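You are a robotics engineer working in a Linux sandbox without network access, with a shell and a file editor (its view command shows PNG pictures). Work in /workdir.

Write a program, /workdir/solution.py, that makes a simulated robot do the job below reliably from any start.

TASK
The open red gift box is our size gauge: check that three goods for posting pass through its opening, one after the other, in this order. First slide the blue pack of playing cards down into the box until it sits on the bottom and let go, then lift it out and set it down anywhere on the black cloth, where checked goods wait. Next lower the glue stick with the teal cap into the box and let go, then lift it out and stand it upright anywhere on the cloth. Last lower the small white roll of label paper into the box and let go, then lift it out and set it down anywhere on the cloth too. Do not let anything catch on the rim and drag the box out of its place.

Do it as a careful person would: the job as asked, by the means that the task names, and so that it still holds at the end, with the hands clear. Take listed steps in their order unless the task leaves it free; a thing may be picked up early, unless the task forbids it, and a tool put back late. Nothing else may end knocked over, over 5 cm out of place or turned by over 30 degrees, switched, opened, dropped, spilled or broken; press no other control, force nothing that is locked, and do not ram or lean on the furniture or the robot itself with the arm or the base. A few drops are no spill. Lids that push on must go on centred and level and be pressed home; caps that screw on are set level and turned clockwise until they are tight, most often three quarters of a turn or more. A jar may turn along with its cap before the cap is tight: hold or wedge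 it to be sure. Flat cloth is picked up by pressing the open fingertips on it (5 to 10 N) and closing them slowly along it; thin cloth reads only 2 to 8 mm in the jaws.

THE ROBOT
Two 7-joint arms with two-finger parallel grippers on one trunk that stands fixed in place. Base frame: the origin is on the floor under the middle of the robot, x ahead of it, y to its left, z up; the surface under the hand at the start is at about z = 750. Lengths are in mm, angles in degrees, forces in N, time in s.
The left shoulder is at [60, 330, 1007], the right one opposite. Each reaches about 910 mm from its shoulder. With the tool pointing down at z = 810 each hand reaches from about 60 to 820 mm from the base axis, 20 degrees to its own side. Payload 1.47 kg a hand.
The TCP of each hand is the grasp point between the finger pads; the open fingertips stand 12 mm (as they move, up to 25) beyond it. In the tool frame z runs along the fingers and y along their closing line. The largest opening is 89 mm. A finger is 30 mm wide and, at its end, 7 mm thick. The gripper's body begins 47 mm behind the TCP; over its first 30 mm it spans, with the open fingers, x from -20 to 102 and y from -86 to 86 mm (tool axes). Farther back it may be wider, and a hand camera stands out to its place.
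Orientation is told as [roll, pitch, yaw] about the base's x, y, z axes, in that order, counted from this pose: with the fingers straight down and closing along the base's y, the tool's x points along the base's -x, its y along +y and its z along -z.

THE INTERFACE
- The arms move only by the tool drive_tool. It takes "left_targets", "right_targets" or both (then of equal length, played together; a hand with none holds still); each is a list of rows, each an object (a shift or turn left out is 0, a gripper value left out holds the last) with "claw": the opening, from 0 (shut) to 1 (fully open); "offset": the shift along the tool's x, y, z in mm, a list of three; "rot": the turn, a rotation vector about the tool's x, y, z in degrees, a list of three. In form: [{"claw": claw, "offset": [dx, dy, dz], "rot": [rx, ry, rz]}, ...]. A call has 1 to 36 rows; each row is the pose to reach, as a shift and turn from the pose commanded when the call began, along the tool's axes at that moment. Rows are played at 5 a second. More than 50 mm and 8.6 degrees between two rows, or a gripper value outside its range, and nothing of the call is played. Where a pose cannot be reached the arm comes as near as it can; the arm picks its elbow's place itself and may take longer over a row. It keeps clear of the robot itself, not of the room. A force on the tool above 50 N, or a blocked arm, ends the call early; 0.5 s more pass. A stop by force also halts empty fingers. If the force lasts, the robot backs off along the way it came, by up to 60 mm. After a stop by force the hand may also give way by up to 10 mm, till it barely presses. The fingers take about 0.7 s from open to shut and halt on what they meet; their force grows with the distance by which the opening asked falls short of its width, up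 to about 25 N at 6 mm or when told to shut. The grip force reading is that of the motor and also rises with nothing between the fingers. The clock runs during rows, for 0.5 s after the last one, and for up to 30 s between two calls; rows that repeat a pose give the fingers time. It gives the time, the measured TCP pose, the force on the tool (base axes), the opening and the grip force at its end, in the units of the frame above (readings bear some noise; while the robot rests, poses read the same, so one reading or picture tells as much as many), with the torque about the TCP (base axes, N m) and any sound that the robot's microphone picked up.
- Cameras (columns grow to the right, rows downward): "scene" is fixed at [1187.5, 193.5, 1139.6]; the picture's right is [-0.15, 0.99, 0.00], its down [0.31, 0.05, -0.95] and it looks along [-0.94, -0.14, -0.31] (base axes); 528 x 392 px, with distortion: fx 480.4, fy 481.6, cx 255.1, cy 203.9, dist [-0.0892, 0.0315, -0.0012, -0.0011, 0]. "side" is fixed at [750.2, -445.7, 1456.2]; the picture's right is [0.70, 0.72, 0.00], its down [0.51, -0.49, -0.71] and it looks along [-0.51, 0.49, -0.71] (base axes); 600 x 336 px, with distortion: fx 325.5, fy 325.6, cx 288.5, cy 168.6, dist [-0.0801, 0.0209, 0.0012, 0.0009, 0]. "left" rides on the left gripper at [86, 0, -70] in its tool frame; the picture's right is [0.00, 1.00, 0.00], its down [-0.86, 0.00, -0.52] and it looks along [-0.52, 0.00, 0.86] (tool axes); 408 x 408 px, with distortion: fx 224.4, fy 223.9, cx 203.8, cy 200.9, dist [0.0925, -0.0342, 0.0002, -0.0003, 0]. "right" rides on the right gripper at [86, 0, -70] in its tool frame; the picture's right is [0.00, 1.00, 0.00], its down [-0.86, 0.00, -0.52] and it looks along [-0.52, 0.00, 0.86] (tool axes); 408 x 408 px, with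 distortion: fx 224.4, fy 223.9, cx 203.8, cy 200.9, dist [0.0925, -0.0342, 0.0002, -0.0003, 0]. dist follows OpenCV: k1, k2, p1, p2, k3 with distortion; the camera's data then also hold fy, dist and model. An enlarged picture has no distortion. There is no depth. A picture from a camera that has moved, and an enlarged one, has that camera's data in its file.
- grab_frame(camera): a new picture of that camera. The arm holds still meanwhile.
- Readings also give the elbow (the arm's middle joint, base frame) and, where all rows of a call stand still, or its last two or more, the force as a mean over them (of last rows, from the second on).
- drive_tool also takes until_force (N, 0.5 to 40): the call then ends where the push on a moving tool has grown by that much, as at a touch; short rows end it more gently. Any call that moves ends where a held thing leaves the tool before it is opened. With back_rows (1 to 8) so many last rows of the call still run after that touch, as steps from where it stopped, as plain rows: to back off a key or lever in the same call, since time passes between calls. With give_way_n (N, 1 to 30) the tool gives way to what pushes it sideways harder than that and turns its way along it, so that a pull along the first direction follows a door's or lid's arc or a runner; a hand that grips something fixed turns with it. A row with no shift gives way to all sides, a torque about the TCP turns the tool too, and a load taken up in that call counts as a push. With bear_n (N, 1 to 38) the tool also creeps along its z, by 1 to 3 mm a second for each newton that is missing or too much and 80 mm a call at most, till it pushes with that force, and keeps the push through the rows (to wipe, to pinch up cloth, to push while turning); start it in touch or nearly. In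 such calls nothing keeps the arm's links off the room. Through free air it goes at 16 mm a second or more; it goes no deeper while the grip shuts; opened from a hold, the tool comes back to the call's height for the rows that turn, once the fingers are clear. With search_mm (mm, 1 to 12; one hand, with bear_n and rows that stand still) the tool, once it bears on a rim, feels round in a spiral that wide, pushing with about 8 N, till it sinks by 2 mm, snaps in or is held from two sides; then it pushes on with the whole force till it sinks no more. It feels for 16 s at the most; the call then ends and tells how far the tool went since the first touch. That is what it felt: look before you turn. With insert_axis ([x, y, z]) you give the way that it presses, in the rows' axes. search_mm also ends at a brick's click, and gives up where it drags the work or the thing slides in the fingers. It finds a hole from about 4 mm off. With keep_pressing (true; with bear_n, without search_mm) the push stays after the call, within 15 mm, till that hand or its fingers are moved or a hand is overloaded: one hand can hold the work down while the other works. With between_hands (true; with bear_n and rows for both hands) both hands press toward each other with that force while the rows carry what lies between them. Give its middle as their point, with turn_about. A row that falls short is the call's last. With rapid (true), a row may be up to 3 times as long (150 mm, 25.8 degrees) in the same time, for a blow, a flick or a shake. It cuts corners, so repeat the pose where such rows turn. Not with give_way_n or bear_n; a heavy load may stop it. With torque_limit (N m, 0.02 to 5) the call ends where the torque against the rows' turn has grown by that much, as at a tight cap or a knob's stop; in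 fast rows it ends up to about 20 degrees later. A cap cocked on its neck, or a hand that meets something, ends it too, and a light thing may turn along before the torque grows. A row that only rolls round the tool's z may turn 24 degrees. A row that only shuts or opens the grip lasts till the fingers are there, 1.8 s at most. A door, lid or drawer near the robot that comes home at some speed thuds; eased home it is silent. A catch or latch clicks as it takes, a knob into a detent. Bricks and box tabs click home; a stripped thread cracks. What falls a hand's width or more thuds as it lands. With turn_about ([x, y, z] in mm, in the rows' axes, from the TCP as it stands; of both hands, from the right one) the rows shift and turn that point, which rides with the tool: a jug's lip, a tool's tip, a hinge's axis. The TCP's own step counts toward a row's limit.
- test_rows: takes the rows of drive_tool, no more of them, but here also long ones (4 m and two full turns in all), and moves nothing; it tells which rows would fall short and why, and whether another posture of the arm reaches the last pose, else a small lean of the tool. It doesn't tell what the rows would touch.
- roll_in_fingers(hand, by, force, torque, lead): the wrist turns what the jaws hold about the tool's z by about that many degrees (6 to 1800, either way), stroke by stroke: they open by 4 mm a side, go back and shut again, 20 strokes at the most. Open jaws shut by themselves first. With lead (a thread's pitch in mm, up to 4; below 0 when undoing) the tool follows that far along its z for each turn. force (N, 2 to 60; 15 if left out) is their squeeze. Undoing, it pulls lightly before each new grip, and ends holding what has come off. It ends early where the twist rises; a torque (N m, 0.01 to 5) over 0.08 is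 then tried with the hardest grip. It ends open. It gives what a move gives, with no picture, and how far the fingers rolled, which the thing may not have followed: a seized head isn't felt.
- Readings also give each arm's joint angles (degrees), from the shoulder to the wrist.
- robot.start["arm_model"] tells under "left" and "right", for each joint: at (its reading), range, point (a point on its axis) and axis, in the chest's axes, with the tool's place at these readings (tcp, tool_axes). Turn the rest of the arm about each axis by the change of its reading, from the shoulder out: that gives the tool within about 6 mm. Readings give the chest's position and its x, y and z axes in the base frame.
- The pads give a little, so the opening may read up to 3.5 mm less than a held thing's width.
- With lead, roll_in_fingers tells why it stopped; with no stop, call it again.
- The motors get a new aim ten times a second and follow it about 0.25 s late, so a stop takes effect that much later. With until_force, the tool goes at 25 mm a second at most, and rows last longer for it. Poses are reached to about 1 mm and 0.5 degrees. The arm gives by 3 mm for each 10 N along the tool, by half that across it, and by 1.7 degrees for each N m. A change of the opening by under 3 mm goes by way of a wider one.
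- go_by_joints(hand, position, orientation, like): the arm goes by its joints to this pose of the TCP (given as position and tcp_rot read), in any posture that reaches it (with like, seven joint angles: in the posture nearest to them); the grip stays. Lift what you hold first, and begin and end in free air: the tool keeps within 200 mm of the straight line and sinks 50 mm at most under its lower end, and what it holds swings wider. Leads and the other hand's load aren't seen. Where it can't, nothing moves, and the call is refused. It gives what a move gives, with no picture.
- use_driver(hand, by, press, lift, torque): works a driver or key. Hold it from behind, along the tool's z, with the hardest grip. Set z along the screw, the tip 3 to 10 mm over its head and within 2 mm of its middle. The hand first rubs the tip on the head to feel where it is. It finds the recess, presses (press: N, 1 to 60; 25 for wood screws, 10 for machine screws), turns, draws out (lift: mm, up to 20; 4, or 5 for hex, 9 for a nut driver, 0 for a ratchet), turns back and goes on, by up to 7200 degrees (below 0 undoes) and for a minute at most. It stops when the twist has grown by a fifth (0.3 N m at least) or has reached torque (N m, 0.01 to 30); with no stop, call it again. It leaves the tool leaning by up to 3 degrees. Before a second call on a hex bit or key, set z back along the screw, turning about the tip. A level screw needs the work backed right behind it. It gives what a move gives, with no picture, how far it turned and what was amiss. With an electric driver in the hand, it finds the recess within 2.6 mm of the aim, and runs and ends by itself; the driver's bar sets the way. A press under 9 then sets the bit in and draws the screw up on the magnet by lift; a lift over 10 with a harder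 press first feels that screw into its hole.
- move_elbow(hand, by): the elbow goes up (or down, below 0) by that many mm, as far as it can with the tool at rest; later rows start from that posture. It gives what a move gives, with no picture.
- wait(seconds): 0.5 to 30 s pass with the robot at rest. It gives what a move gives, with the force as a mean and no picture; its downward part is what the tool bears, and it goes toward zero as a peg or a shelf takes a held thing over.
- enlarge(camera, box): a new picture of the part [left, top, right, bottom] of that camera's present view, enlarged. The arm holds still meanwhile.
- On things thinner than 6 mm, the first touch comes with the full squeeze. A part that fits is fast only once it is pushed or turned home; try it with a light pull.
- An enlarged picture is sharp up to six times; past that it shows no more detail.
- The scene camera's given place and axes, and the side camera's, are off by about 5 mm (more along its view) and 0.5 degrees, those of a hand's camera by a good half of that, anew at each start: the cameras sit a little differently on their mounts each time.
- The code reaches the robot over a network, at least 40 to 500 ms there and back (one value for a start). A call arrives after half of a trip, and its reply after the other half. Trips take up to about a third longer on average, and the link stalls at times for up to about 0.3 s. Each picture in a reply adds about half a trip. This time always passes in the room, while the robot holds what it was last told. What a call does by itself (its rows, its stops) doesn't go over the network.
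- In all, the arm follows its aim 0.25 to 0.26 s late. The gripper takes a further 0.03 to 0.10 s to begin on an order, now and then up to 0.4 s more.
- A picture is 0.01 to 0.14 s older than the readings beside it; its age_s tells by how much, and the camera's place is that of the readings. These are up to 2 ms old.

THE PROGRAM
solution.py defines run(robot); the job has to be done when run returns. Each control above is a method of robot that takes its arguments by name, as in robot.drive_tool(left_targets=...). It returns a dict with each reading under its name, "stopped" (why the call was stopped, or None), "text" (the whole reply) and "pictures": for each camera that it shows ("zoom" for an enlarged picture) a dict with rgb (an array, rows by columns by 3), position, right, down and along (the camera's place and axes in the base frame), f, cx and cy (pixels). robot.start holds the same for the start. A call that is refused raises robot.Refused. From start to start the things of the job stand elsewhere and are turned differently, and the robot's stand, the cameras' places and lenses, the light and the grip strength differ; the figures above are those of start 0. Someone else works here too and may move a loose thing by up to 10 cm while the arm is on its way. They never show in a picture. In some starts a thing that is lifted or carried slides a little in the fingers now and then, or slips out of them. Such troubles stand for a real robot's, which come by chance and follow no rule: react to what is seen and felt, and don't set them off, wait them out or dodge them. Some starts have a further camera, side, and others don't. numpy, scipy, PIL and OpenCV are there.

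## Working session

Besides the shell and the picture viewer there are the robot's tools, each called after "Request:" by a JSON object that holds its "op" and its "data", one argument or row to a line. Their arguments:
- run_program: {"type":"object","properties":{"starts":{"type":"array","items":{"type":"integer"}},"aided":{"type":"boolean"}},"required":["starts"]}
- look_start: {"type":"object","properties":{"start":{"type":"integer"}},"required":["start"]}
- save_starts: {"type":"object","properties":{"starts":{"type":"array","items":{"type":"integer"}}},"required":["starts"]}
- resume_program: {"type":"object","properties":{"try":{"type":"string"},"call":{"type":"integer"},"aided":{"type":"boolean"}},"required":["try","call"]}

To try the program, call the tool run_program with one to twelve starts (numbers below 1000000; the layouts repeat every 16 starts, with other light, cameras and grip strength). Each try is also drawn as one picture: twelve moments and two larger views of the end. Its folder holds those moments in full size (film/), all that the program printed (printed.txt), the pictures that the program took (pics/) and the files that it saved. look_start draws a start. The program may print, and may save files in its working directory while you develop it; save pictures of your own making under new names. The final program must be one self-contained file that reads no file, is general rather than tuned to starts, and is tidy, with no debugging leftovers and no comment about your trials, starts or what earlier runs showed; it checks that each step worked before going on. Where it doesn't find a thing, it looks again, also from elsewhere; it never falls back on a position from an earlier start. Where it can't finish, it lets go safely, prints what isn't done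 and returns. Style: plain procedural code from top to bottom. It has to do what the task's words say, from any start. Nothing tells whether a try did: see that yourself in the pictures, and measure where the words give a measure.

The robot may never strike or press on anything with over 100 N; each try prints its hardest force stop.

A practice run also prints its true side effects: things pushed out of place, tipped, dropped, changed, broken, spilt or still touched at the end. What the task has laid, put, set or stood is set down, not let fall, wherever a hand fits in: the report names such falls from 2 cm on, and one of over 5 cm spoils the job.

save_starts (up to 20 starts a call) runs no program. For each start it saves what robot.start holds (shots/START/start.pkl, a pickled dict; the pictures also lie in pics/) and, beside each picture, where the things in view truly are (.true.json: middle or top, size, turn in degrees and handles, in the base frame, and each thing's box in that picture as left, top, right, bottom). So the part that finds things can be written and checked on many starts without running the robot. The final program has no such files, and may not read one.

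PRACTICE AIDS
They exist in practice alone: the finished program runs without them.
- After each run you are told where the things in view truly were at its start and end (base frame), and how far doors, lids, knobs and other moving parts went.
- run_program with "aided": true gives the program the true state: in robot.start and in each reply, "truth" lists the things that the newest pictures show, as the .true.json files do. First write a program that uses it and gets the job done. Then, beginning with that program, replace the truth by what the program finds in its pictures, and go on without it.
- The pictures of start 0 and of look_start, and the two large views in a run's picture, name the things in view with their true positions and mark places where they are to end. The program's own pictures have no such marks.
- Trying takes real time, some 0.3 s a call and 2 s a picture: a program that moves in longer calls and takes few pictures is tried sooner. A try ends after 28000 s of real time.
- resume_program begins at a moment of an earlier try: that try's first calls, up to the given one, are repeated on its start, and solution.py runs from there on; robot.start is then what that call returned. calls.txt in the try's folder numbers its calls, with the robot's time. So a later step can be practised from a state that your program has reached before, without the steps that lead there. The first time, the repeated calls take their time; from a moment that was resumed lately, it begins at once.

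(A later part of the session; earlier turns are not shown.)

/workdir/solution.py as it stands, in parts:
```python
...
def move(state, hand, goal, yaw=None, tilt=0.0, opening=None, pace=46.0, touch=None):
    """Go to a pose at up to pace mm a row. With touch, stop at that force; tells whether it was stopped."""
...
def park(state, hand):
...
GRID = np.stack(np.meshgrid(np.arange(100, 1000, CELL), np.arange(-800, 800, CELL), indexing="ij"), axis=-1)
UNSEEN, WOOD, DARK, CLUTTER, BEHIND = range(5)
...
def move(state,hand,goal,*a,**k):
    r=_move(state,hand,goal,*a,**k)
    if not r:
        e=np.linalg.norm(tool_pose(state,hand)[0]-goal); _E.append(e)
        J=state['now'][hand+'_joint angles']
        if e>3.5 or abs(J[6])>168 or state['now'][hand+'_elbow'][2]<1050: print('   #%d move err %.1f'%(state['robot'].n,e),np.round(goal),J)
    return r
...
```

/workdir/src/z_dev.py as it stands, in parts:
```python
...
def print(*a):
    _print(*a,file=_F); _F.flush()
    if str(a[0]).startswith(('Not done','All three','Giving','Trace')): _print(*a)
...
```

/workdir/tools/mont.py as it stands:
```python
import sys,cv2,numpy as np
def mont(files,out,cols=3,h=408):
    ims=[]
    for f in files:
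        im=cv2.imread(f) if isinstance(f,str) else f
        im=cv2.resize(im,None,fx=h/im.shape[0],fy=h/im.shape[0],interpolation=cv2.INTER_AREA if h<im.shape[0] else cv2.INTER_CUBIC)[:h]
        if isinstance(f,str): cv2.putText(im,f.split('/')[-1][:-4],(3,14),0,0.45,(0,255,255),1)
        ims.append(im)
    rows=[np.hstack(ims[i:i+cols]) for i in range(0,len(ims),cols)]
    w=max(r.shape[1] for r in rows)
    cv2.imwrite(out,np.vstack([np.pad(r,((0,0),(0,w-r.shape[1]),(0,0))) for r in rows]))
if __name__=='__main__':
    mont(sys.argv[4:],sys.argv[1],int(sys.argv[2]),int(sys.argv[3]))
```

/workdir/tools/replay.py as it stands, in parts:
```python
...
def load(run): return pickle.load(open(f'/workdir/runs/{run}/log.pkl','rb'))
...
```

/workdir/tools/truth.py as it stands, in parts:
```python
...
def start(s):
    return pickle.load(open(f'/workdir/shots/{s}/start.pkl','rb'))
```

View /workdir/runs/010_start8/film/01_29s.png

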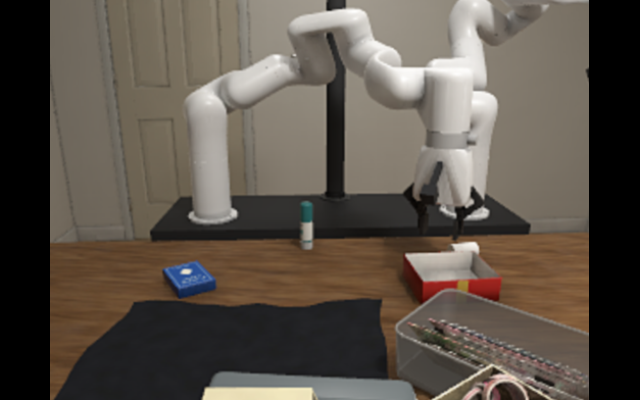

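```bash
cd /workdir; sed -n 140,166p runs/010_start1/dev.txt | cut -c1-200; echo; sed -n 76,96p runs/010_start8/dev.txt | cut -c1-200; echo;  sed -n 14,54p runs/010_start13/dev.txt | cut -c1-200
```

```text
L71 #308 588s l [603, 44, 901] w52 | roll -1,2 0°
   bring roll cloth -> None 
   plan cards box -> right box/flat yaw-127 tilt0 open89 v14.4
L72 #312 600s r [579, -294, 900] w89 | cards 1,1 0°
   plan cards box -> right box/flat yaw-127 tilt0 open89 v14.5
L73 #314 602s r [610, -250, 900] w89 | cards -0,1 0°
L74 #322 618s r [310, 125, 839] w66 | box 0,0 -0° || held cards x0.9 z12.1 p0.0 [fit x-2.4 z12.1 p-0.4 f0.99] (true x-1.1 z11.2 t0)
   FAULT drop cards [25. 22.  0.]
Setback: the right arm fell short of a pose
L75 #325 623s r [429, -137, 838] w66 || held cards x0.9 z12.1 p0.0 [fit x-1.5 z12.6 p-0.5 f1.00] (true x-0.5 z11.0 t0)
   lower_to_touch right -> -1.4
   plan cards box -> right box/flat yaw-107 tilt0 open89 v14.5
L76 #332 636s r [414, -186, 901] w89 | cards -0,0 -0°
L77 #334 638s r [430, -136, 900] w89 | cards -0,-0 -0°
   #341 move err 4.8 [309. 127. 838.] [175.6, -71.2, -90.3, 109.3, -72.1, 83.8, -10.3]
L78 #342 653s r [312, 124, 839] w66 | box 0,1 0° || held cards x0.3 z13.2 p0.0 [fit x-2.4 z14.8 p-0.9 f1.00] (true x-0.2 z13.2 t0)
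Setback: the right arm fell short of a pose
L79 #348 663s r [432, -134, 839] w66 || held cards x0.3 z13.2 p0.0 [fit x-0.8 z15.3 p0.1 f0.99] (true x-0.5 z13.1 t0)
   lower_to_touch right -> 0.0
L80 #356 677s r [414, -187, 900] w89 | cards -0,0 0°
L81 #358 680s r [431, -137, 898] w89 | cards -0,-1 0°
L82 #364 691s r [309, 126, 839] w66 | box 0,0 -0° || held cards x-0.6 z12.8 p0.0 [fit x-2.7 z14.2 p-0.9 f1.00] (true x-0.7 z12.8 t1)
   #367 move err 4.5 [308. 128. 839.] [175.4, -68.7, -91.8, 109.7, -70.5, 80.9, -11.1]
Setback: the right arm fell short of a pose
L83 #371 702s r [430, -134, 837] w66 || held cards x-0.6 z12.8 p0.0 [fit x-2.1 z14.7 p-0.3 f1.00] (true x-0.9 z12.8 t0)
   lower_to_touch right -> -0.3
L84 #378 714s r [413, -188, 901] w89 | cards -1,-0 -0°

L38 #157 293s r [496, 147, 885] w32 | box -1,-0 -0° || held roll x0.7 z12.7 p0.0 (true x1.5 z11.3 t151)
   FAULT drop roll [-12. -62.   0.]
Setback: the label roll slipped out of the fingers
L39 #164 303s r [434, 36, 1011] w37 | box -2,-1 0° | glue -4,-5
L40 #166 307s r [437, 132, 1010] w37 | box -1,0 0° | roll -1,2 2°
   search roll -> None 
   plan roll box -> left box/lying yaw-175 tilt0 open55 v11.0
L41 #169 317s l [417, 191, 900] w55 | box 0,1 -0° | roll 0,2 1°
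   plan roll box -> left box/lying yaw-176 tilt0 open55 v10.5
L42 #171 319s l [473, 194, 901] w55 | box 1,1 -0° | roll/upright 3,2
Setback: the label roll is not where it was a moment ago
   plan roll box -> left box/upright yaw180 tilt0 open55 v10.6
L43 #173 322s l [421, 194, 899] w55 | box 1,1 -0° | roll 0,1 -0°
   plan roll box -> left box/lying yaw-177 tilt0 open55 v10.6
L44 #175 324s l [420, 192, 899] w55 | box 1,0 -0° | roll 0,1 0°
   plan roll box -> left box/lying yaw-177 tilt0 open55 v10.4
L45 #177 326s l [473, 195, 901] w55 | box 1,1 -0° | roll/upright 3,3
Setback: the label roll is not where it was a moment ago
   plan roll box -> left box/upright yaw180 tilt0 open55 v11.1
L46 #179 329s l [421, 195, 899] w55 | box 1,1 -0° | roll 0,2 0°
   plan roll box -> left box/lying yaw-177 tilt0 open55 v10.4

L8 #21 43s l [388, 52, 851] w31 | box 1,-2 -0° || held roll x-0.7 z12.4 p0.0 (true x-2.0 z12.4 t0)
   FAULT drop roll [ -7. -26.   0.]
Setback: the label roll slipped out of the fingers
L9 #28 54s l [430, 77, 1010] w37 | box -0,-1 0° | cards -1,-0 -0° | roll 0,-1 -0°
   search roll -> None 
   plan roll box -> left box/lying yaw90 tilt0 open55 v7.6
L10 #30 57s l [382, 83, 899] w55 | box 1,-1 -0° | roll 1,-0 -1°
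   plan roll box -> left box/lying yaw89 tilt0 open55 v8.1
L11 #32 59s l [382, 43, 900] w55 | box -0,-2 -0° | roll 1,7 -3°
L12 #38 69s l [382, 61, 853] w32 | box 0,-2 0° || held roll x13.5 z12.3 p0.0 (true x-31.8 z10.9 t30)
L13 #41 72s l [382, 61, 814] w32 | box -1,-2 -0° || held roll x13.5 z12.3 p0.0 (true x-32.4 z7.4 t30)
   lower_to_touch left -> 32.6X
L14 #44 76s l [382, 61, 852] w32 | box -0,-2 0° || held roll x13.5 z12.3 p0.0 (true x-31.7 z7.3 t30)
L15 #47 80s l [381, 62, 813] w32 | box -1,-2 -0° || held roll x13.5 z12.3 p0.0 (true x-31.1 z5.8 t31)
   lower_to_touch left -> 31.0X
L16 #50 83s l [380, 61, 853] w32 | box 0,-2 -0° || held roll x13.5 z12.3 p0.0 (true x-31.3 z5.8 t31)
L17 #56 92s l [382, 62, 811] w32 | box -1,-2 -0° || held roll x13.5 z12.3 p0.0 (true x-31.0 z5.1 t32)
   lower_to_touch left -> 29.3X
L18 #59 96s l [381, 60, 853] w32 | box -0,-1 0° || held roll x13.5 z12.3 p0.0 (true x-30.9 z4.8 t32)
L19 #63 101s l [380, 62, 810] w31 | box 0,-2 0° || held roll x13.5 z12.3 p0.0 (true x-31.3 z4.1 t33)
   lower_to_touch left -> 28.3X
L20 #66 105s l [382, 61, 853] w31 | box 1,-1 0° || held roll x13.5 z12.3 p0.0 (true x-31.3 z4.7 t33)
L21 #72 114s l [381, 64, 810] w31 | box -0,-2 0° || held roll x13.5 z12.3 p0.0 (true x-30.7 z4.0 t33)
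   lower_to_touch left -> 28.2X
L22 #75 118s l [381, 61, 851] w31 | box 1,-2 0° || held roll x13.5 z12.3 p0.0 (true x-31.0 z4.3 t34)
L23 #80 125s l [381, 63, 809] w31 | box -0,-2 0° || held roll x13.5 z12.3 p0.0 (true x-31.0 z4.3 t34)
   lower_to_touch left -> 27.5X
Setback: the label roll could not be lowered into its place
L24 #83 130s l [513, 192, 854] w31 || held roll x13.5 z12.3 p0.0 (true x-31.3 z3.7 t34)
   lower_to_touch left -> -0.7
   plan roll box -> left box/lying yaw-243 tilt0 open55 v14.5
L25 #93 146s l [496, 230, 900] w55 | roll 1,0 1°
   plan roll box -> left box/lying yaw-242 tilt0 open55 v14.5
L26 #95 148s l [475, 270, 901] w55 | roll 1,-1 -1°
   plan roll box -> left box/lying yaw-244 tilt0 open55 v14.5
L27 #97 150s l [499, 222, 899] w55 | roll 0,1 -0°
L28 #105 164s l [386, 48, 851] w32 | box 2,-2 0° || held roll x-0.3 z13.6 p0.0 (true x-1.4 z13.3 t29)
   lower_to_touch left -> 0.0
L29 #115 180s l [366, 101, 898] w45 | box 0,-1 1° | roll 1,0 -2°
   bring roll box -> None 
   plan roll cloth -> left cloth/lying yaw-250 tilt0 open55 v13.8
```

```bash
cd /workdir; sed -n 62,84p runs/010_start13/dev.txt | cut -c1-200; sed -n 328,385p runs/010_start13/dev.txt | cut -c1-180
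```

```text
   plan cards box -> left box/flat yaw188 tilt0 open89 v14.2
L34 #135 212s l [407, -95, 900] w89 | box 2,-2 0° | cards 0,-1 0° | glue -0,-1
   plan cards box -> left box/flat yaw187 tilt0 open89 v14.5
L35 #137 214s l [463, -90, 898] w89 | box 2,-3 0° | cards -0,-1 0° | glue 0,-1
L36 #145 229s l [388, 49, 838] w66 | box 0,-2 1° || held cards x-0.6 z13.3 p0.0 [fit x-2.4 z16.9 p-1.0 f0.99] (true x-0.7 z13.1 t0)
   FAULT drop cards [-39. -24.   0.]
Setback: the pack of cards slipped out of the fingers
L37 #152 240s l [301, 76, 1010] w72 | box -0,-1 -0° | cards -1,-1 -1°
   search cards -> None 
   plan cards box -> left box/flat yaw106 tilt0 open89 v0.2
L38 #154 242s l [348, 99, 901] w89 | box -0,-1 -0° | cards -0,-0 -1°
   plan cards box -> left box/flat yaw106 tilt0 open89 v-0.7
L39 #156 244s l [370, 22, 900] w89 | box 1,-1 -1° | cards -1,3 -1°
L40 #163 260s l [396, 29, 837] w69 | box -48,31 8° || held cards x-22.6 z4.9 p-14.5 [fit x-22.6 z4.9 p-14.5 f0.93] (true x-22.2 z13.8 t0)
   MOVED box [386.0, 53.0, 771.0] -> [419.0, 56.0, 830.0] 22.0 0
L41 #166 268s l [360, 106, 892] w69 | box 98,-106 89° || held cards x-22.6 z4.9 p-14.5 [fit x-19.8 z1.7 p-16.0 f0.98] (true x-22.5 z13.7 t15)
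   MOVED box [419.0, 56.0, 830.0] -> [342.0, 75.0, 890.0] -149.0 15
Setback: there is no room for the pack of cards
L42 #168 271s l [418, 216, 893] w69 || held cards x-22.6 z4.9 p-14.5 [fit x-21.6 z3.8 p-15.7 f0.96] (true x-22.6 z13.7 t15)
   MOVED box [342.0, 75.0, 890.0] -> [398.0, 186.0, 890.0] -154.0 15
L43 #170 273s l [442, 274, 892] w69 || held cards x-22.6 z4.9 p-14.5 [fit x-20.4 z2.7 p-16.6 f0.96] (true x-22.4 z13.9 t15)
   MOVED box [398.0, 186.0, 890.0] -> [427.0, 241.0, 890.0] -145.0 15
L44 #172 278s l [446, -223, 894] w69 || held cards x-29.7 z11.2 p-14.5 [fit x-29.7 z11.2 p-11.7 f0.99] (true x-22.6 z13.9 t15)
   plan roll box -> left shared/lying yaw44 tilt0 open68 v2.5
   #549 move err 3.5 [658.  23. 900.] [55.9, 59.0, -60.0, 59.6, 48.5, 83.9, -129.5]
L211 #550 975s l [656, 25, 902] w68 | roll 1,0 1°
   plan roll box -> left shared/lying yaw-226 tilt0 open55 v13.1
L212 #552 980s l [618, -16, 899] w55 | box 282,-301 33° | roll 0,2 1°
   #558 STOP 993.0 stopped in row 12 (left hand): the held thing left the tool; the commanded pose is now the
Setback: the label roll slipped out of the fingers
L213 #562 998s l [313, 51, 1010] w37 | roll 2,-1 0°
   MOVED roll [617.0, -16.0, 767.0] -> [362.0, 3.0, 766.0] 118.0 47
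   search roll -> None 
   plan roll box -> left shared/lying yaw-242 tilt0 open55 v14.4
L214 #564 1001s l [338, 51, 900] w55 | roll 1,0 -1°
   plan roll box -> left shared/lying yaw-243 tilt0 open55 v14.5
L215 #566 1003s l [363, 1, 900] w55 | roll 1,1 0°
L216 #574 1016s l [354, 1, 831] w32 || held roll x1.4 z11.0 p0.0 (true x1.5 z9.7 t50)
   lower_to_touch left -> -0.1
L217 #581 1027s l [333, 47, 899] w52 | roll 1,-0 1°
L218 #583 1029s l [320, 42, 900] w55 | roll 1,0 0°
   plan roll box -> left shared/lying yaw-244 tilt0 open55 v14.5
L219 #585 1031s l [346, -7, 899] w55 | roll 0,2 -0°
L220 #592 1042s l [346, 0, 832] w31 || held roll x-0.6 z12.0 p0.0 (true x-1.7 z11.6 t88)
   lower_to_touch left -> -0.1
L221 #600 1054s l [323, 49, 901] w51 | roll 1,0 -0°
L222 #602 1057s l [321, 47, 900] w55 | roll 1,-0 -1°
   plan roll box -> left shared/lying yaw-245 tilt0 open55 v14.5
L223 #604 1059s l [346, -2, 899] w55 | roll 0,3 -1°
L224 #612 1072s l [344, 1, 832] w31 || held roll x0.6 z11.1 p0.0 (true x-0.1 z11.5 t91)
   lower_to_touch left -> 0.4
   #618 move err 4.0 [322.  49. 900.] [145.5, 45.4, -107.6, 137.2, 47.0, 68.2, -54.7]
L225 #619 1082s l [325, 51, 900] w51 | roll 0,0 -0°
   plan roll box -> left shared/lying yaw-244 tilt0 open55 v14.5
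L226 #621 1084s l [321, 49, 901] w56 | roll 1,-0 0°
L227 #623 1087s l [346, -1, 899] w56 | roll -0,2 0°
L228 #631 1099s l [343, 1, 830] w32 || held roll x1.5 z12.7 p0.0 (true x0.9 z12.1 t91)
   lower_to_touch left -> 0.1
L229 #638 1109s l [321, 50, 900] w51 | roll 1,0 -0°
L230 #640 1112s l [324, 50, 900] w55 | roll 1,0 -0°
L231 #642 1114s l [347, 1, 901] w55 | roll 0,3 -1°
L232 #650 1127s l [346, -1, 830] w31 || held roll x-0.2 z10.9 p0.0 (true x-0.9 z10.4 t91)
   lower_to_touch left -> -0.1
L233 #657 1138s l [323, 50, 900] w51 | roll 1,-0 0°
L234 #659 1140s l [322, 48, 900] w55 | roll 1,0 0°
L235 #661 1142s l [345, -2, 900] w55 | roll -0,2 -0°
L236 #668 1153s l [345, 1, 832] w31 || held roll x-0.3 z13.6 p0.0 (true x-1.4 z12.8 t90)
   lower_to_touch left -> 0.1
L237 #675 1163s l [322, 50, 900] w50 | roll 0,-0 0°
L238 #677 1166s l [322, 50, 899] w55 | roll 1,-1 0°
L239 #679 1168s l [346, 1, 900] w55 | roll -0,1 -1°
L240 #685 1178s l [344, 0, 830] w31 || held roll x-0.5 z10.7 p0.0 (true x-1.1 z10.4 t91)
   #688 STOP 1183.6 stopped in row 6 (left hand): the held thing left the tool; the commanded pose is now the 
Setback: the label roll slipped out of the fingers
L241 #692 1189s l [299, 50, 1009] w37 | roll 1,-0 0°
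   search roll -> None 
   plan roll box -> left shared/lying yaw-244 tilt0 open55 v14.4
L242 #694 1191s l [320, 48, 899] w54 | roll 1,0 -0°
   plan roll box -> left shared/lying yaw-244 tilt0 open55 v14.5
L243 #696 1194s l [346, 0, 902] w54 | roll 0,2 -1°
L244 #704 1206s l [344, -1, 829] w31 || held roll x0.2 z11.6 p0.0 (true x-0.9 z11.4 t89)
```

```bash
cd /workdir; python3 - <<'E'
import pickle,glob,numpy as np
s=pickle.load(open('shots/0/start.pkl','rb'))
for h in('left','right'): print(h,[j['range'] for j in s['arm_model'][h]['joints']] if 'joints' in s['arm_model'][h] else s['arm_model'][h])
L=pickle.load(open('runs/010_start1/log.pkl','rb'))
for i,l in enumerate(L[:84]):
    n=l['state']['now']
    if l['hand']=='right': print(i,np.round(n['right_position']),np.round(n['right_tcp_rot'][2]),n['right_joint angles'],n['right_elbow'])
E
python3 tools/replay.py 010_start13 37 38 39 40
```

```text
left {'at': [83.87, -39.15, -46.92, 119.6, -27.52, 89.5, -135.54], 'range': [[-175.0, 175.0], [-116.0, 118.0], [-175.0, 175.0], [-3.0, 181.0], [-175.0, 175.0], [-95.0, 178.0], [-175.0, 175.0]], 'point': [[60.0, 330.0, 0.0], [60.0, 330.0, 0.0], [40.2, 513.9, 227.2], [81.3, 490.4, 249.9], [351.3, 275.7, 315.9], [351.3, 275.7, 315.9], [405.6, 222.5, 218.9]], 'axis': [[0.0, 0.0, -1.0], [0.9943, 0.1068, 0.0], [0.0674, -0.6277, -0.7755], [0.6187, 0.6361, -0.4611], [-0.7139, 0.7002, 0.008], [0.7002, 0.714, 0.001], [-0.0012, -0.0003, 1.0]], 'slides': [False, False, False, False, False, False, False], 'tcp': [405.8, 222.5, 69.1], 'tool_axes': [[-1.0, -0.0003, -0.0012], [-0.0003, 1.0, 0.0003], [0.0012, 0.0003, -1.0]]}
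right {'at': [56.47, -19.1, -17.89, 117.17, -5.82, 81.13, -139.59], 'range': [[-175.0, 175.0], [-116.0, 118.0], [-175.0, 175.0], [-3.0, 181.0], [-175.0, 175.0], [-95.0, 178.0], [-175.0, 175.0]], 'point': [[60.0, -330.0, 0.0], [60.0, -330.0, 0.0], [7.0, -409.9, 276.9], [46.6, -379.5, 293.2], [318.4, -158.4, 316.5], [318.4, -158.4, 316.5], [376.2, -109.2, 219.5]], 'axis': [[0.0, 0.0, 1.0], [-0.8336, 0.5524, 0.0], [-0.1808, -0.2728, 0.9449], [-0.6329, 0.7677, 0.1005], [0.7523, 0.6404, -0.1545], [-0.6481, 0.7615, 0.0004], [-0.0005, 0.0001, -1.0]], 'slides': [False, False, False, False, False, False, False], 'tcp': [376.2, -109.1, 69.7], 'tool_axes': [[-1.0, 0.0002, 0.0005], [0.0002, 1.0, 0.0001], [-0.0005, 0.0001, -1.0]]}
0 [ 434. -162. 1074.] -0.0 [85.0, -23.2, -49.6, 112.8, -17.7, 83.0, -140.0] [91.9, -419.4, 1288.2]
2 [ 637. -195. 1020.] -34.0 [53.1, 36.1, -60.4, 75.5, 31.0, 85.5, -151.0] [212.2, -202.6, 1225.1]
3 [ 295.  -96. 1009.] -135.0 [146.6, 60.8, -128.0, 132.8, 43.4, 93.5, -42.9] [-117.2, -163.2, 1179.2]
27 [256. 155. 916.] 152.0 [133.6, 49.0, -85.5, 105.8, 50.8, 76.5, 62.7] [-58.4, -132.8, 1197.0]
28 [361.  98. 914.] -29.0 [104.9, 21.7, -56.0, 109.0, 20.9, 60.2, -110.8] [66.7, -188.4, 1267.8]
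29 [240. 162. 915.] -28.0 [118.0, 20.9, -53.5, 108.7, 19.0, 59.9, -95.4] [39.4, -190.4, 1270.7]
30 [329.  80. 899.] -64.0 [118.2, 18.7, -65.9, 117.9, 21.1, 56.1, -75.0] [46.2, -207.3, 1277.8]
31 [306. 125. 900.] -65.0 [115.9, 24.0, -60.4, 111.3, 24.3, 58.6, -70.8] [39.6, -181.2, 1263.8]
32 [ 612. -243.  837.] -126.0 [59.4, 45.0, -62.4, 102.3, 45.2, 62.2, -73.4] [213.2, -158.7, 1200.4]
33 [ 578. -287.  901.] -126.0 [67.0, 34.6, -73.1, 109.7, 37.2, 64.3, -74.6] [176.8, -185.5, 1240.5]
34 [626.  33. 897.] 94.0 [63.7, 65.7, -71.9, 57.7, 60.1, 89.0, 96.6] [227.2, -106.9, 1114.1]
35 [621. -16. 902.] 104.0 [68.5, 62.5, -74.9, 70.6, 58.9, 86.6, 78.9] [208.8, -99.4, 1129.7]
36 [308. 127. 852.] 115.0 [126.7, 58.5, -83.4, 109.8, 61.6, 74.4, 87.6] [-50.0, -95.1, 1155.8]
37 [ 253.  137. 1009.] 150.0 [137.6, 46.2, -97.0, 100.2, 45.8, 87.9, 65.8] [-56.2, -153.9, 1215.7]
38 [282. 155. 900.] 140.0 [128.4, 53.9, -84.9, 103.6, 55.2, 78.3, 70.3] [-48.9, -110.2, 1174.9]
39 [317. 125. 900.] 140.0 [126.3, 53.1, -86.2, 107.0, 55.1, 76.8, 64.7] [-36.7, -111.5, 1178.9]
40 [306. 133. 853.] 115.0 [126.7, 59.1, -83.6, 109.1, 62.0, 74.8, 88.3] [-51.0, -94.9, 1153.2]
41 [285. 175. 900.] 115.0 [125.6, 57.2, -84.6, 98.9, 57.9, 80.7, 96.0] [-40.6, -94.4, 1162.1]
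42 [287. 175. 900.] 115.0 [125.3, 57.2, -84.5, 98.7, 57.9, 80.7, 95.9] [-39.6, -97.9, 1160.9]
43 [308. 126. 900.] 116.0 [127.9, 55.4, -88.2, 107.4, 56.9, 78.8, 89.0] [-45.2, -106.2, 1173.2]
44 [619. -86. 853.] 69.0 [71.6, 65.1, -77.7, 85.3, 63.9, 81.0, 102.4] [195.8, -89.9, 1120.8]
45 [641. -35. 900.] 69.0 [64.5, 63.8, -75.0, 67.8, 60.2, 87.2, 112.3] [222.2, -111.7, 1123.8]
46 [ 645. -198.  900.] 54.0 [62.7, 61.3, -81.5, 85.8, 60.8, 84.8, 106.6] [227.7, -122.5, 1143.3]
47 [ 610. -245.  900.] 53.0 [68.2, 59.3, -85.9, 98.0, 59.6, 82.0, 99.9] [203.1, -115.3, 1151.5]
48 [308. 126. 837.] 115.0 [126.0, 57.5, -80.7, 110.8, 61.3, 71.5, 87.8] [-47.9, -97.6, 1155.9]
49 [ 255.  125. 1010.] 149.0 [140.4, 43.5, -97.9, 103.0, 42.8, 85.6, 67.2] [-60.6, -166.7, 1224.4]
56 [283. 178. 898.] 115.0 [123.4, 47.1, -75.3, 99.5, 47.6, 72.9, 101.4] [-22.2, -115.2, 1199.6]
57 [306. 126. 902.] 116.0 [127.3, 43.4, -80.9, 109.0, 46.5, 70.1, 94.7] [-25.2, -135.3, 1214.2]
58 [ 611. -250.  840.] 53.0 [65.1, 56.0, -74.9, 101.8, 58.0, 71.0, 100.1] [211.4, -123.2, 1162.0]
59 [ 643. -205.  899.] 53.0 [61.9, 55.4, -75.7, 87.6, 53.9, 79.4, 109.2] [223.0, -135.2, 1160.1]
60 [644. -20. 901.] 70.0 [61.8, 60.5, -67.3, 64.8, 54.1, 84.3, 114.5] [225.9, -122.1, 1134.5]
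61 [621. -86. 901.] 69.0 [68.4, 55.5, -72.2, 81.6, 52.6, 81.0, 107.0] [197.9, -117.4, 1163.3]
62 [308. 127. 851.] 115.0 [123.6, 45.7, -74.0, 110.9, 49.5, 64.5, 93.9] [-21.4, -120.9, 1200.9]
63 [ 284.  116. 1010.] 145.0 [137.6, 30.6, -90.3, 103.4, 31.3, 78.4, 75.3] [-12.7, -191.4, 1259.5]
64 [313. -41. 900.] -105.0 [158.9, 28.3, -113.8, 138.9, 30.8, 57.6, -50.7] [-36.9, -239.9, 1273.6]
65 [326.  13. 900.] -105.0 [144.7, 21.8, -96.6, 129.6, 26.5, 55.9, -43.1] [5.4, -228.0, 1280.2]
66 [309. 126. 908.] -65.0 [115.8, 23.8, -60.9, 110.2, 23.9, 59.9, -70.6] [39.3, -181.7, 1266.0]
67 [333.  79. 902.] -65.0 [116.6, 18.3, -64.5, 117.3, 19.6, 56.4, -72.8] [50.8, -206.6, 1275.0]
72 [ 579. -294.  900.] -127.0 [120.2, -39.4, -103.1, 108.9, -42.2, 67.4, -20.6] [202.8, -471.8, 1229.5]
73 [ 610. -250.  900.] -127.0 [133.1, -43.2, -108.5, 99.6, -43.6, 70.5, -17.2] [243.9, -449.6, 1210.0]
74 [310. 125. 839.] -65.0 [175.3, -72.4, -89.5, 109.8, -73.2, 84.2, -10.4] [340.5, -300.3, 1099.1]
75 [ 429. -137.  838.] -107.0 [124.8, -72.3, -83.2, 131.9, -72.4, 83.0, 3.8] [261.2, -526.0, 1101.6]
76 [ 414. -186.  901.] -107.0 [113.8, -72.5, -71.1, 134.8, -64.4, 90.4, -1.2] [216.7, -562.5, 1110.3]
77 [ 430. -136.  900.] -107.0 [124.5, -69.4, -75.0, 128.1, -64.7, 88.5, 2.2] [255.8, -521.1, 1123.5]
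78 [312. 124. 839.] -66.0 [175.6, -71.2, -90.3, 109.3, -72.1, 83.8, -10.3] [339.8, -297.8, 1100.1]
79 [ 432. -134.  839.] -107.0 [125.6, -73.0, -83.1, 131.1, -72.6, 83.9, 3.5] [266.3, -527.1, 1098.4]
80 [ 414. -187.  900.] -107.0 [113.6, -72.7, -71.0, 134.9, -64.7, 90.6, -1.2] [218.3, -561.2, 1107.2]
81 [ 431. -137.  898.] -107.0 [124.5, -69.7, -75.1, 128.2, -65.1, 88.6, 2.4] [252.9, -523.4, 1120.0]
82 [309. 126. 839.] -65.0 [175.3, -68.8, -91.8, 110.2, -70.6, 80.8, -11.2] [338.4, -302.0, 1113.8]
83 [ 430. -134.  837.] -108.0 [125.1, -70.4, -84.1, 131.7, -71.4, 81.1, 3.9] [257.9, -525.5, 1111.7]
37 {'box': ['flat', 0.98, 0.81, 0.0, 1.0], 'cards': ['flat', 1.0, 0.98, 0.0, 1.0]}
38 {'box': ['flat', 1.0, 0.79, 0.0, 1.0], 'cards': ['flat', 1.0, 0.96, 0.0, 1.0]}
39 {'box': ['flat', 1.0, 0.71, 0.0, 1.0], 'cards': ['flat', 1.0, 0.9, 0.0, 1.0]}
40 {'box': ['flat', 0.23, 0.79, 0.12, 0.67]}
```

View /workdir/out/a.png

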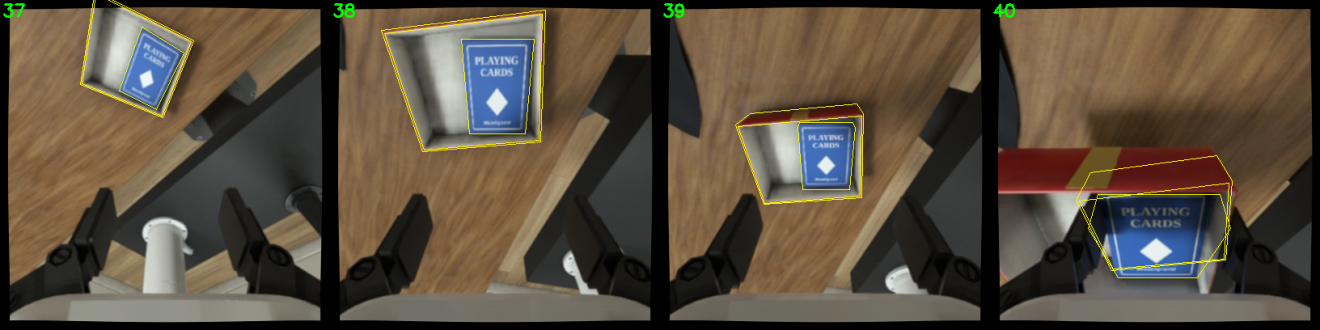

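```bash
cd /workdir; cat src/[a-f]_*.py > solution.py; cat >> solution.py <<'E'

def run(robot):
    state = {"robot": robot, "now": robot.start, "things": {}, "held": None, "active": "right", "mount": {}, "tone": {},
             "map": np.full(GRID.shape[:2], UNSEEN, np.uint8), "trodden": []}
    f=open('dev.txt','w')
    def show(tag):
        n=state['now']; print(tag,n['clock'],n['right_position'],n['right_joint angles'],n['right_elbow'],n.get('stopped'),file=f)
    park(state,'left')
    for p,yaw in [((637,-195,1020),-34),((295,-96,1009),-135),((256,155,960),152),((612,-243,960),-126),((626,33,960),94),((333,79,960),-65),((280,-560,1040),-100),((579,-294,960),-127),((310,125,960),-65)]:
        move(state,'right',np.array(p,float),yaw); show('moved')
        state['now']=robot.move_elbow(hand='right',by=300); show('   elbow'); print('      ',state['now']['text'][:150].replace('\n',' '),file=f)
    for like in ([60,10,0,110,0,80,-90],):
        n=state['now']
        state['now']=robot.go_by_joints(hand='right',position=n['right_position'],orientation=n['right_tcp_rot'],like=like); show('joints')
    for p,yaw in [((637,-195,1020),-34),((295,-96,1009),-135),((256,155,960),152),((612,-243,960),-126),((626,33,960),94),((333,79,960),-65),((280,-560,1040),-100),((579,-294,960),-127),((310,125,960),-65)]:
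        move(state,'right',np.array(p,float),yaw); show('moved')
E
```

```text
(no output)
```

Request:
{"op": "run_program", "data": {
  "starts": [1],
  "aided": true
}}

```text
start 1: the program ran to its end; ended at 96 s after 29 calls; force stops 0; side effects: none; picture: runs/011_start1/film.png
truly, at the start (base frame, mm): pack of cards middle [382.0, -39.0, 759.0], turned 54.0 degrees; gift box top [308.0, 127.0, 754.0], turned -155.0 degrees; work cloth middle [667.0, -139.0, 751.0]; glue stick middle [296.0, -52.0, 798.0], turned -104.0 degrees; gift box middle [308.0, 127.0, 771.0], turned -155.0 degrees; thermal label roll middle [357.0, 442.0, 766.0], turned 122.0 degrees
truly, at the end (base frame, mm): pack of cards middle [382.0, -39.0, 759.0], turned 54.0 degrees; gift box top [308.0, 127.0, 754.0], turned -155.0 degrees; work cloth middle [667.0, -139.0, 751.0]; glue stick middle [296.0, -52.0, 798.0], turned -104.0 degrees; gift box middle [308.0, 127.0, 771.0], turned -155.0 degrees; thermal label roll middle [357.0, 442.0, 766.0], turned 122.0 degrees; checked sticker pack middle [706.0, 190.0, 777.0], turned -135.0 degrees; star sticker book middle [714.0, 189.0, 775.0], turned -135.0 degrees
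truly, parts that move: pen case lid turns from 0 (shut) to 115 (open) degrees: -0 at the start, -0 to -0 on the way, -0 at the end; resin lamp switch slides from 0 (shut) to 12 (open) mm: 0 at the start, 0 to 0 on the way, 0 at the end; resin lamp drawer slides from 0 (shut) to 105 (open) mm: 0 at the start, 0 to 0 on the way, 0 at the end
```

```bash
cd /workdir; cat runs/011_start1/dev.txt
```

```text
moved 6.9 [637.3, -194.3, 1019.4] [53.0, 36.1, -59.9, 75.4, 30.6, 85.4, -150.2] [212.9, -204.5, 1226.2] None
   elbow 8.6 [637.0, -194.6, 1020.0] [22.2, 24.2, -12.0, 76.8, 4.8, 79.6, -135.7] [216.8, -275.3, 1250.7] None
       clock: 8.6 left_position: [280.4, 560.4, 1038.9] left_tcp_rot: [0.0, 0.0, 116.3] left_wrist_force: [-0.3, -0.3, -1.0] left_moment: [-0.02, -0.01, 0.04
moved 12.7 [295.6, -96.2, 1008.9] [36.7, -28.9, 6.8, 137.0, 3.3, 71.5, -3.4] [-24.0, -381.3, 1290.8] None
   elbow 13.7 [295.7, -96.2, 1008.9] [36.7, -28.9, 6.7, 137.0, 3.3, 71.5, -3.4] [-22.1, -384.0, 1292.8] None
       clock: 13.7 left_position: [280.3, 560.3, 1039.0] left_tcp_rot: [0.0, 0.0, 116.3] left_wrist_force: [0.1, 0.1, 0.0] left_moment: [-0.02, -0.03, -0.03]
moved 17.2 [256.4, 155.3, 959.4] [41.6, 11.9, 28.6, 105.1, -6.1, 64.5, 100.5] [123.2, -240.6, 1284.5] None
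   elbow 18.2 [256.5, 155.2, 959.4] [41.6, 11.9, 28.6, 105.1, -6.1, 64.5, 100.4] [123.2, -240.6, 1284.5] None
       clock: 18.2 left_position: [280.3, 560.3, 1039.0] left_tcp_rot: [0.0, 0.0, 116.3] left_wrist_force: [-0.1, -0.1, -0.7] left_moment: [-0.01, 0.02, 0.01
moved 22.3 [612.3, -242.3, 961.1] [-4.2, 17.9, 15.3, 95.8, -5.0, 66.9, -41.9] [200.6, -325.3, 1269.8] None
   elbow 23.3 [612.3, -242.1, 961.1] [-4.2, 17.9, 15.3, 95.8, -5.0, 66.9, -41.8] [200.6, -325.3, 1269.8] None
       clock: 23.3 left_position: [280.2, 560.3, 1039.0] left_tcp_rot: [0.0, 0.0, 116.3] left_wrist_force: [-0.5, 1.3, 0.5] left_moment: [0.01, -0.02, 0.0] l
moved 28.4 [626.7, 33.1, 959.4] [33.6, 46.3, -2.0, 50.9, 1.6, 83.0, 117.9] [266.5, -193.5, 1171.8] None
   elbow 29.5 [626.7, 33.0, 959.5] [33.6, 46.2, -2.0, 50.9, 1.6, 82.9, 117.9] [269.1, -194.6, 1172.5] None
       clock: 29.5 left_position: [280.3, 560.3, 1039.0] left_tcp_rot: [0.0, 0.0, 116.3] left_wrist_force: [1.0, -0.9, 0.0] left_moment: [-0.01, 0.03, -0.01]
moved 36.2 [332.0, 80.4, 959.2] [25.5, 5.6, 32.1, 112.6, -3.6, 62.7, -55.9] [110.9, -275.7, 1295.0] None
   elbow 37.2 [332.1, 80.4, 959.1] [25.5, 5.6, 32.1, 112.6, -3.5, 62.7, -55.9] [110.9, -275.7, 1295.0] None
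       clock: 37.2 left_position: [280.3, 560.3, 1039.0] left_tcp_rot: [0.0, 0.0, 116.3] left_wrist_force: [0.0, -0.8, 0.2] left_moment: [0.02, 0.03, -0.02] 
moved 42.7 [278.0, -560.1, 1039.9] [-18.6, -34.9, -21.3, 133.9, -12.2, 79.2, -114.0] [-69.7, -305.7, 1272.4] None
   elbow 43.9 [278.2, -560.0, 1039.5] [-33.2, -32.6, -10.4, 134.1, -5.7, 78.0, -120.7] [-39.7, -277.0, 1282.1] None
       clock: 43.9 left_position: [280.2, 560.2, 1038.9] left_tcp_rot: [0.0, 0.0, 116.3] left_wrist_force: [-0.5, 0.6, 0.0] left_moment: [0.0, -0.01, 0.02] l
moved 47.6 [579.8, -294.3, 960.0] [-11.0, 10.6, 16.0, 105.5, -3.1, 64.5, -46.7] [163.7, -336.0, 1286.1] None
   elbow 48.6 [579.8, -294.3, 960.0] [-11.0, 10.6, 16.0, 105.5, -3.1, 64.5, -46.7] [163.7, -336.0, 1286.1] None
       clock: 48.6 left_position: [280.3, 560.3, 1039.0] left_tcp_rot: [0.0, 0.0, 116.3] left_wrist_force: [0.0, -0.4, 0.5] left_moment: [0.0, -0.03, -0.05] 
moved 52.5 [310.3, 124.2, 958.3] [19.3, 13.7, 45.7, 106.0, -10.6, 64.9, -46.2] [147.6, -259.8, 1285.0] None
   elbow 53.5 [310.3, 124.1, 958.4] [19.3, 13.7, 45.7, 106.1, -10.6, 64.9, -46.2] [147.6, -259.8, 1285.0] None
       clock: 53.5 left_position: [280.3, 560.3, 1039.0] left_tcp_rot: [0.0, 0.0, 116.3] left_wrist_force: [-0.2, -0.1, 0.7] left_moment: [0.02, -0.02, 0.02]
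joints 55.7 [309.9, 124.0, 958.7] [79.1, 10.4, -19.3, 106.1, 3.7, 64.5, -56.6] [96.7, -234.0, 1282.7] None
moved 59.4 [637.1, -196.2, 1018.4] [34.8, 26.3, -30.0, 76.9, 13.4, 80.4, -140.5] [214.1, -251.2, 1248.7] None
moved 63.5 [294.5, -96.9, 1007.7] [56.4, -29.2, -9.6, 137.1, -4.9, 71.8, 4.4] [11.1, -417.5, 1289.4] None
moved 67.0 [256.7, 155.2, 958.0] [60.0, 10.9, 8.6, 105.2, -1.8, 64.2, 97.2] [105.0, -231.4, 1283.8] None
moved 71.1 [611.7, -243.0, 960.4] [15.2, 17.4, -7.3, 96.0, 2.4, 66.8, -46.6] [194.0, -300.7, 1269.4] None
moved 76.2 [624.5, 32.8, 959.7] [43.4, 47.0, -21.8, 51.9, 15.7, 83.6, 112.3] [252.3, -176.9, 1171.7] None
moved 83.0 [333.4, 79.3, 960.0] [45.6, 4.6, 10.9, 112.8, -0.7, 62.4, -58.2] [104.0, -271.2, 1295.3] None
moved 88.5 [280.9, -559.9, 1041.6] [0.7, -40.5, -34.2, 132.7, -21.5, 82.8, -104.3] [-96.7, -361.7, 1261.3] None
moved 92.2 [580.5, -296.5, 959.5] [20.9, 10.9, -18.5, 105.4, 3.7, 64.6, -51.7] [162.1, -308.5, 1284.4] None
moved 96.1 [309.7, 126.8, 960.1] [54.6, 10.1, 7.2, 105.9, -1.4, 64.1, -52.8] [111.9, -242.5, 1287.8] None
```

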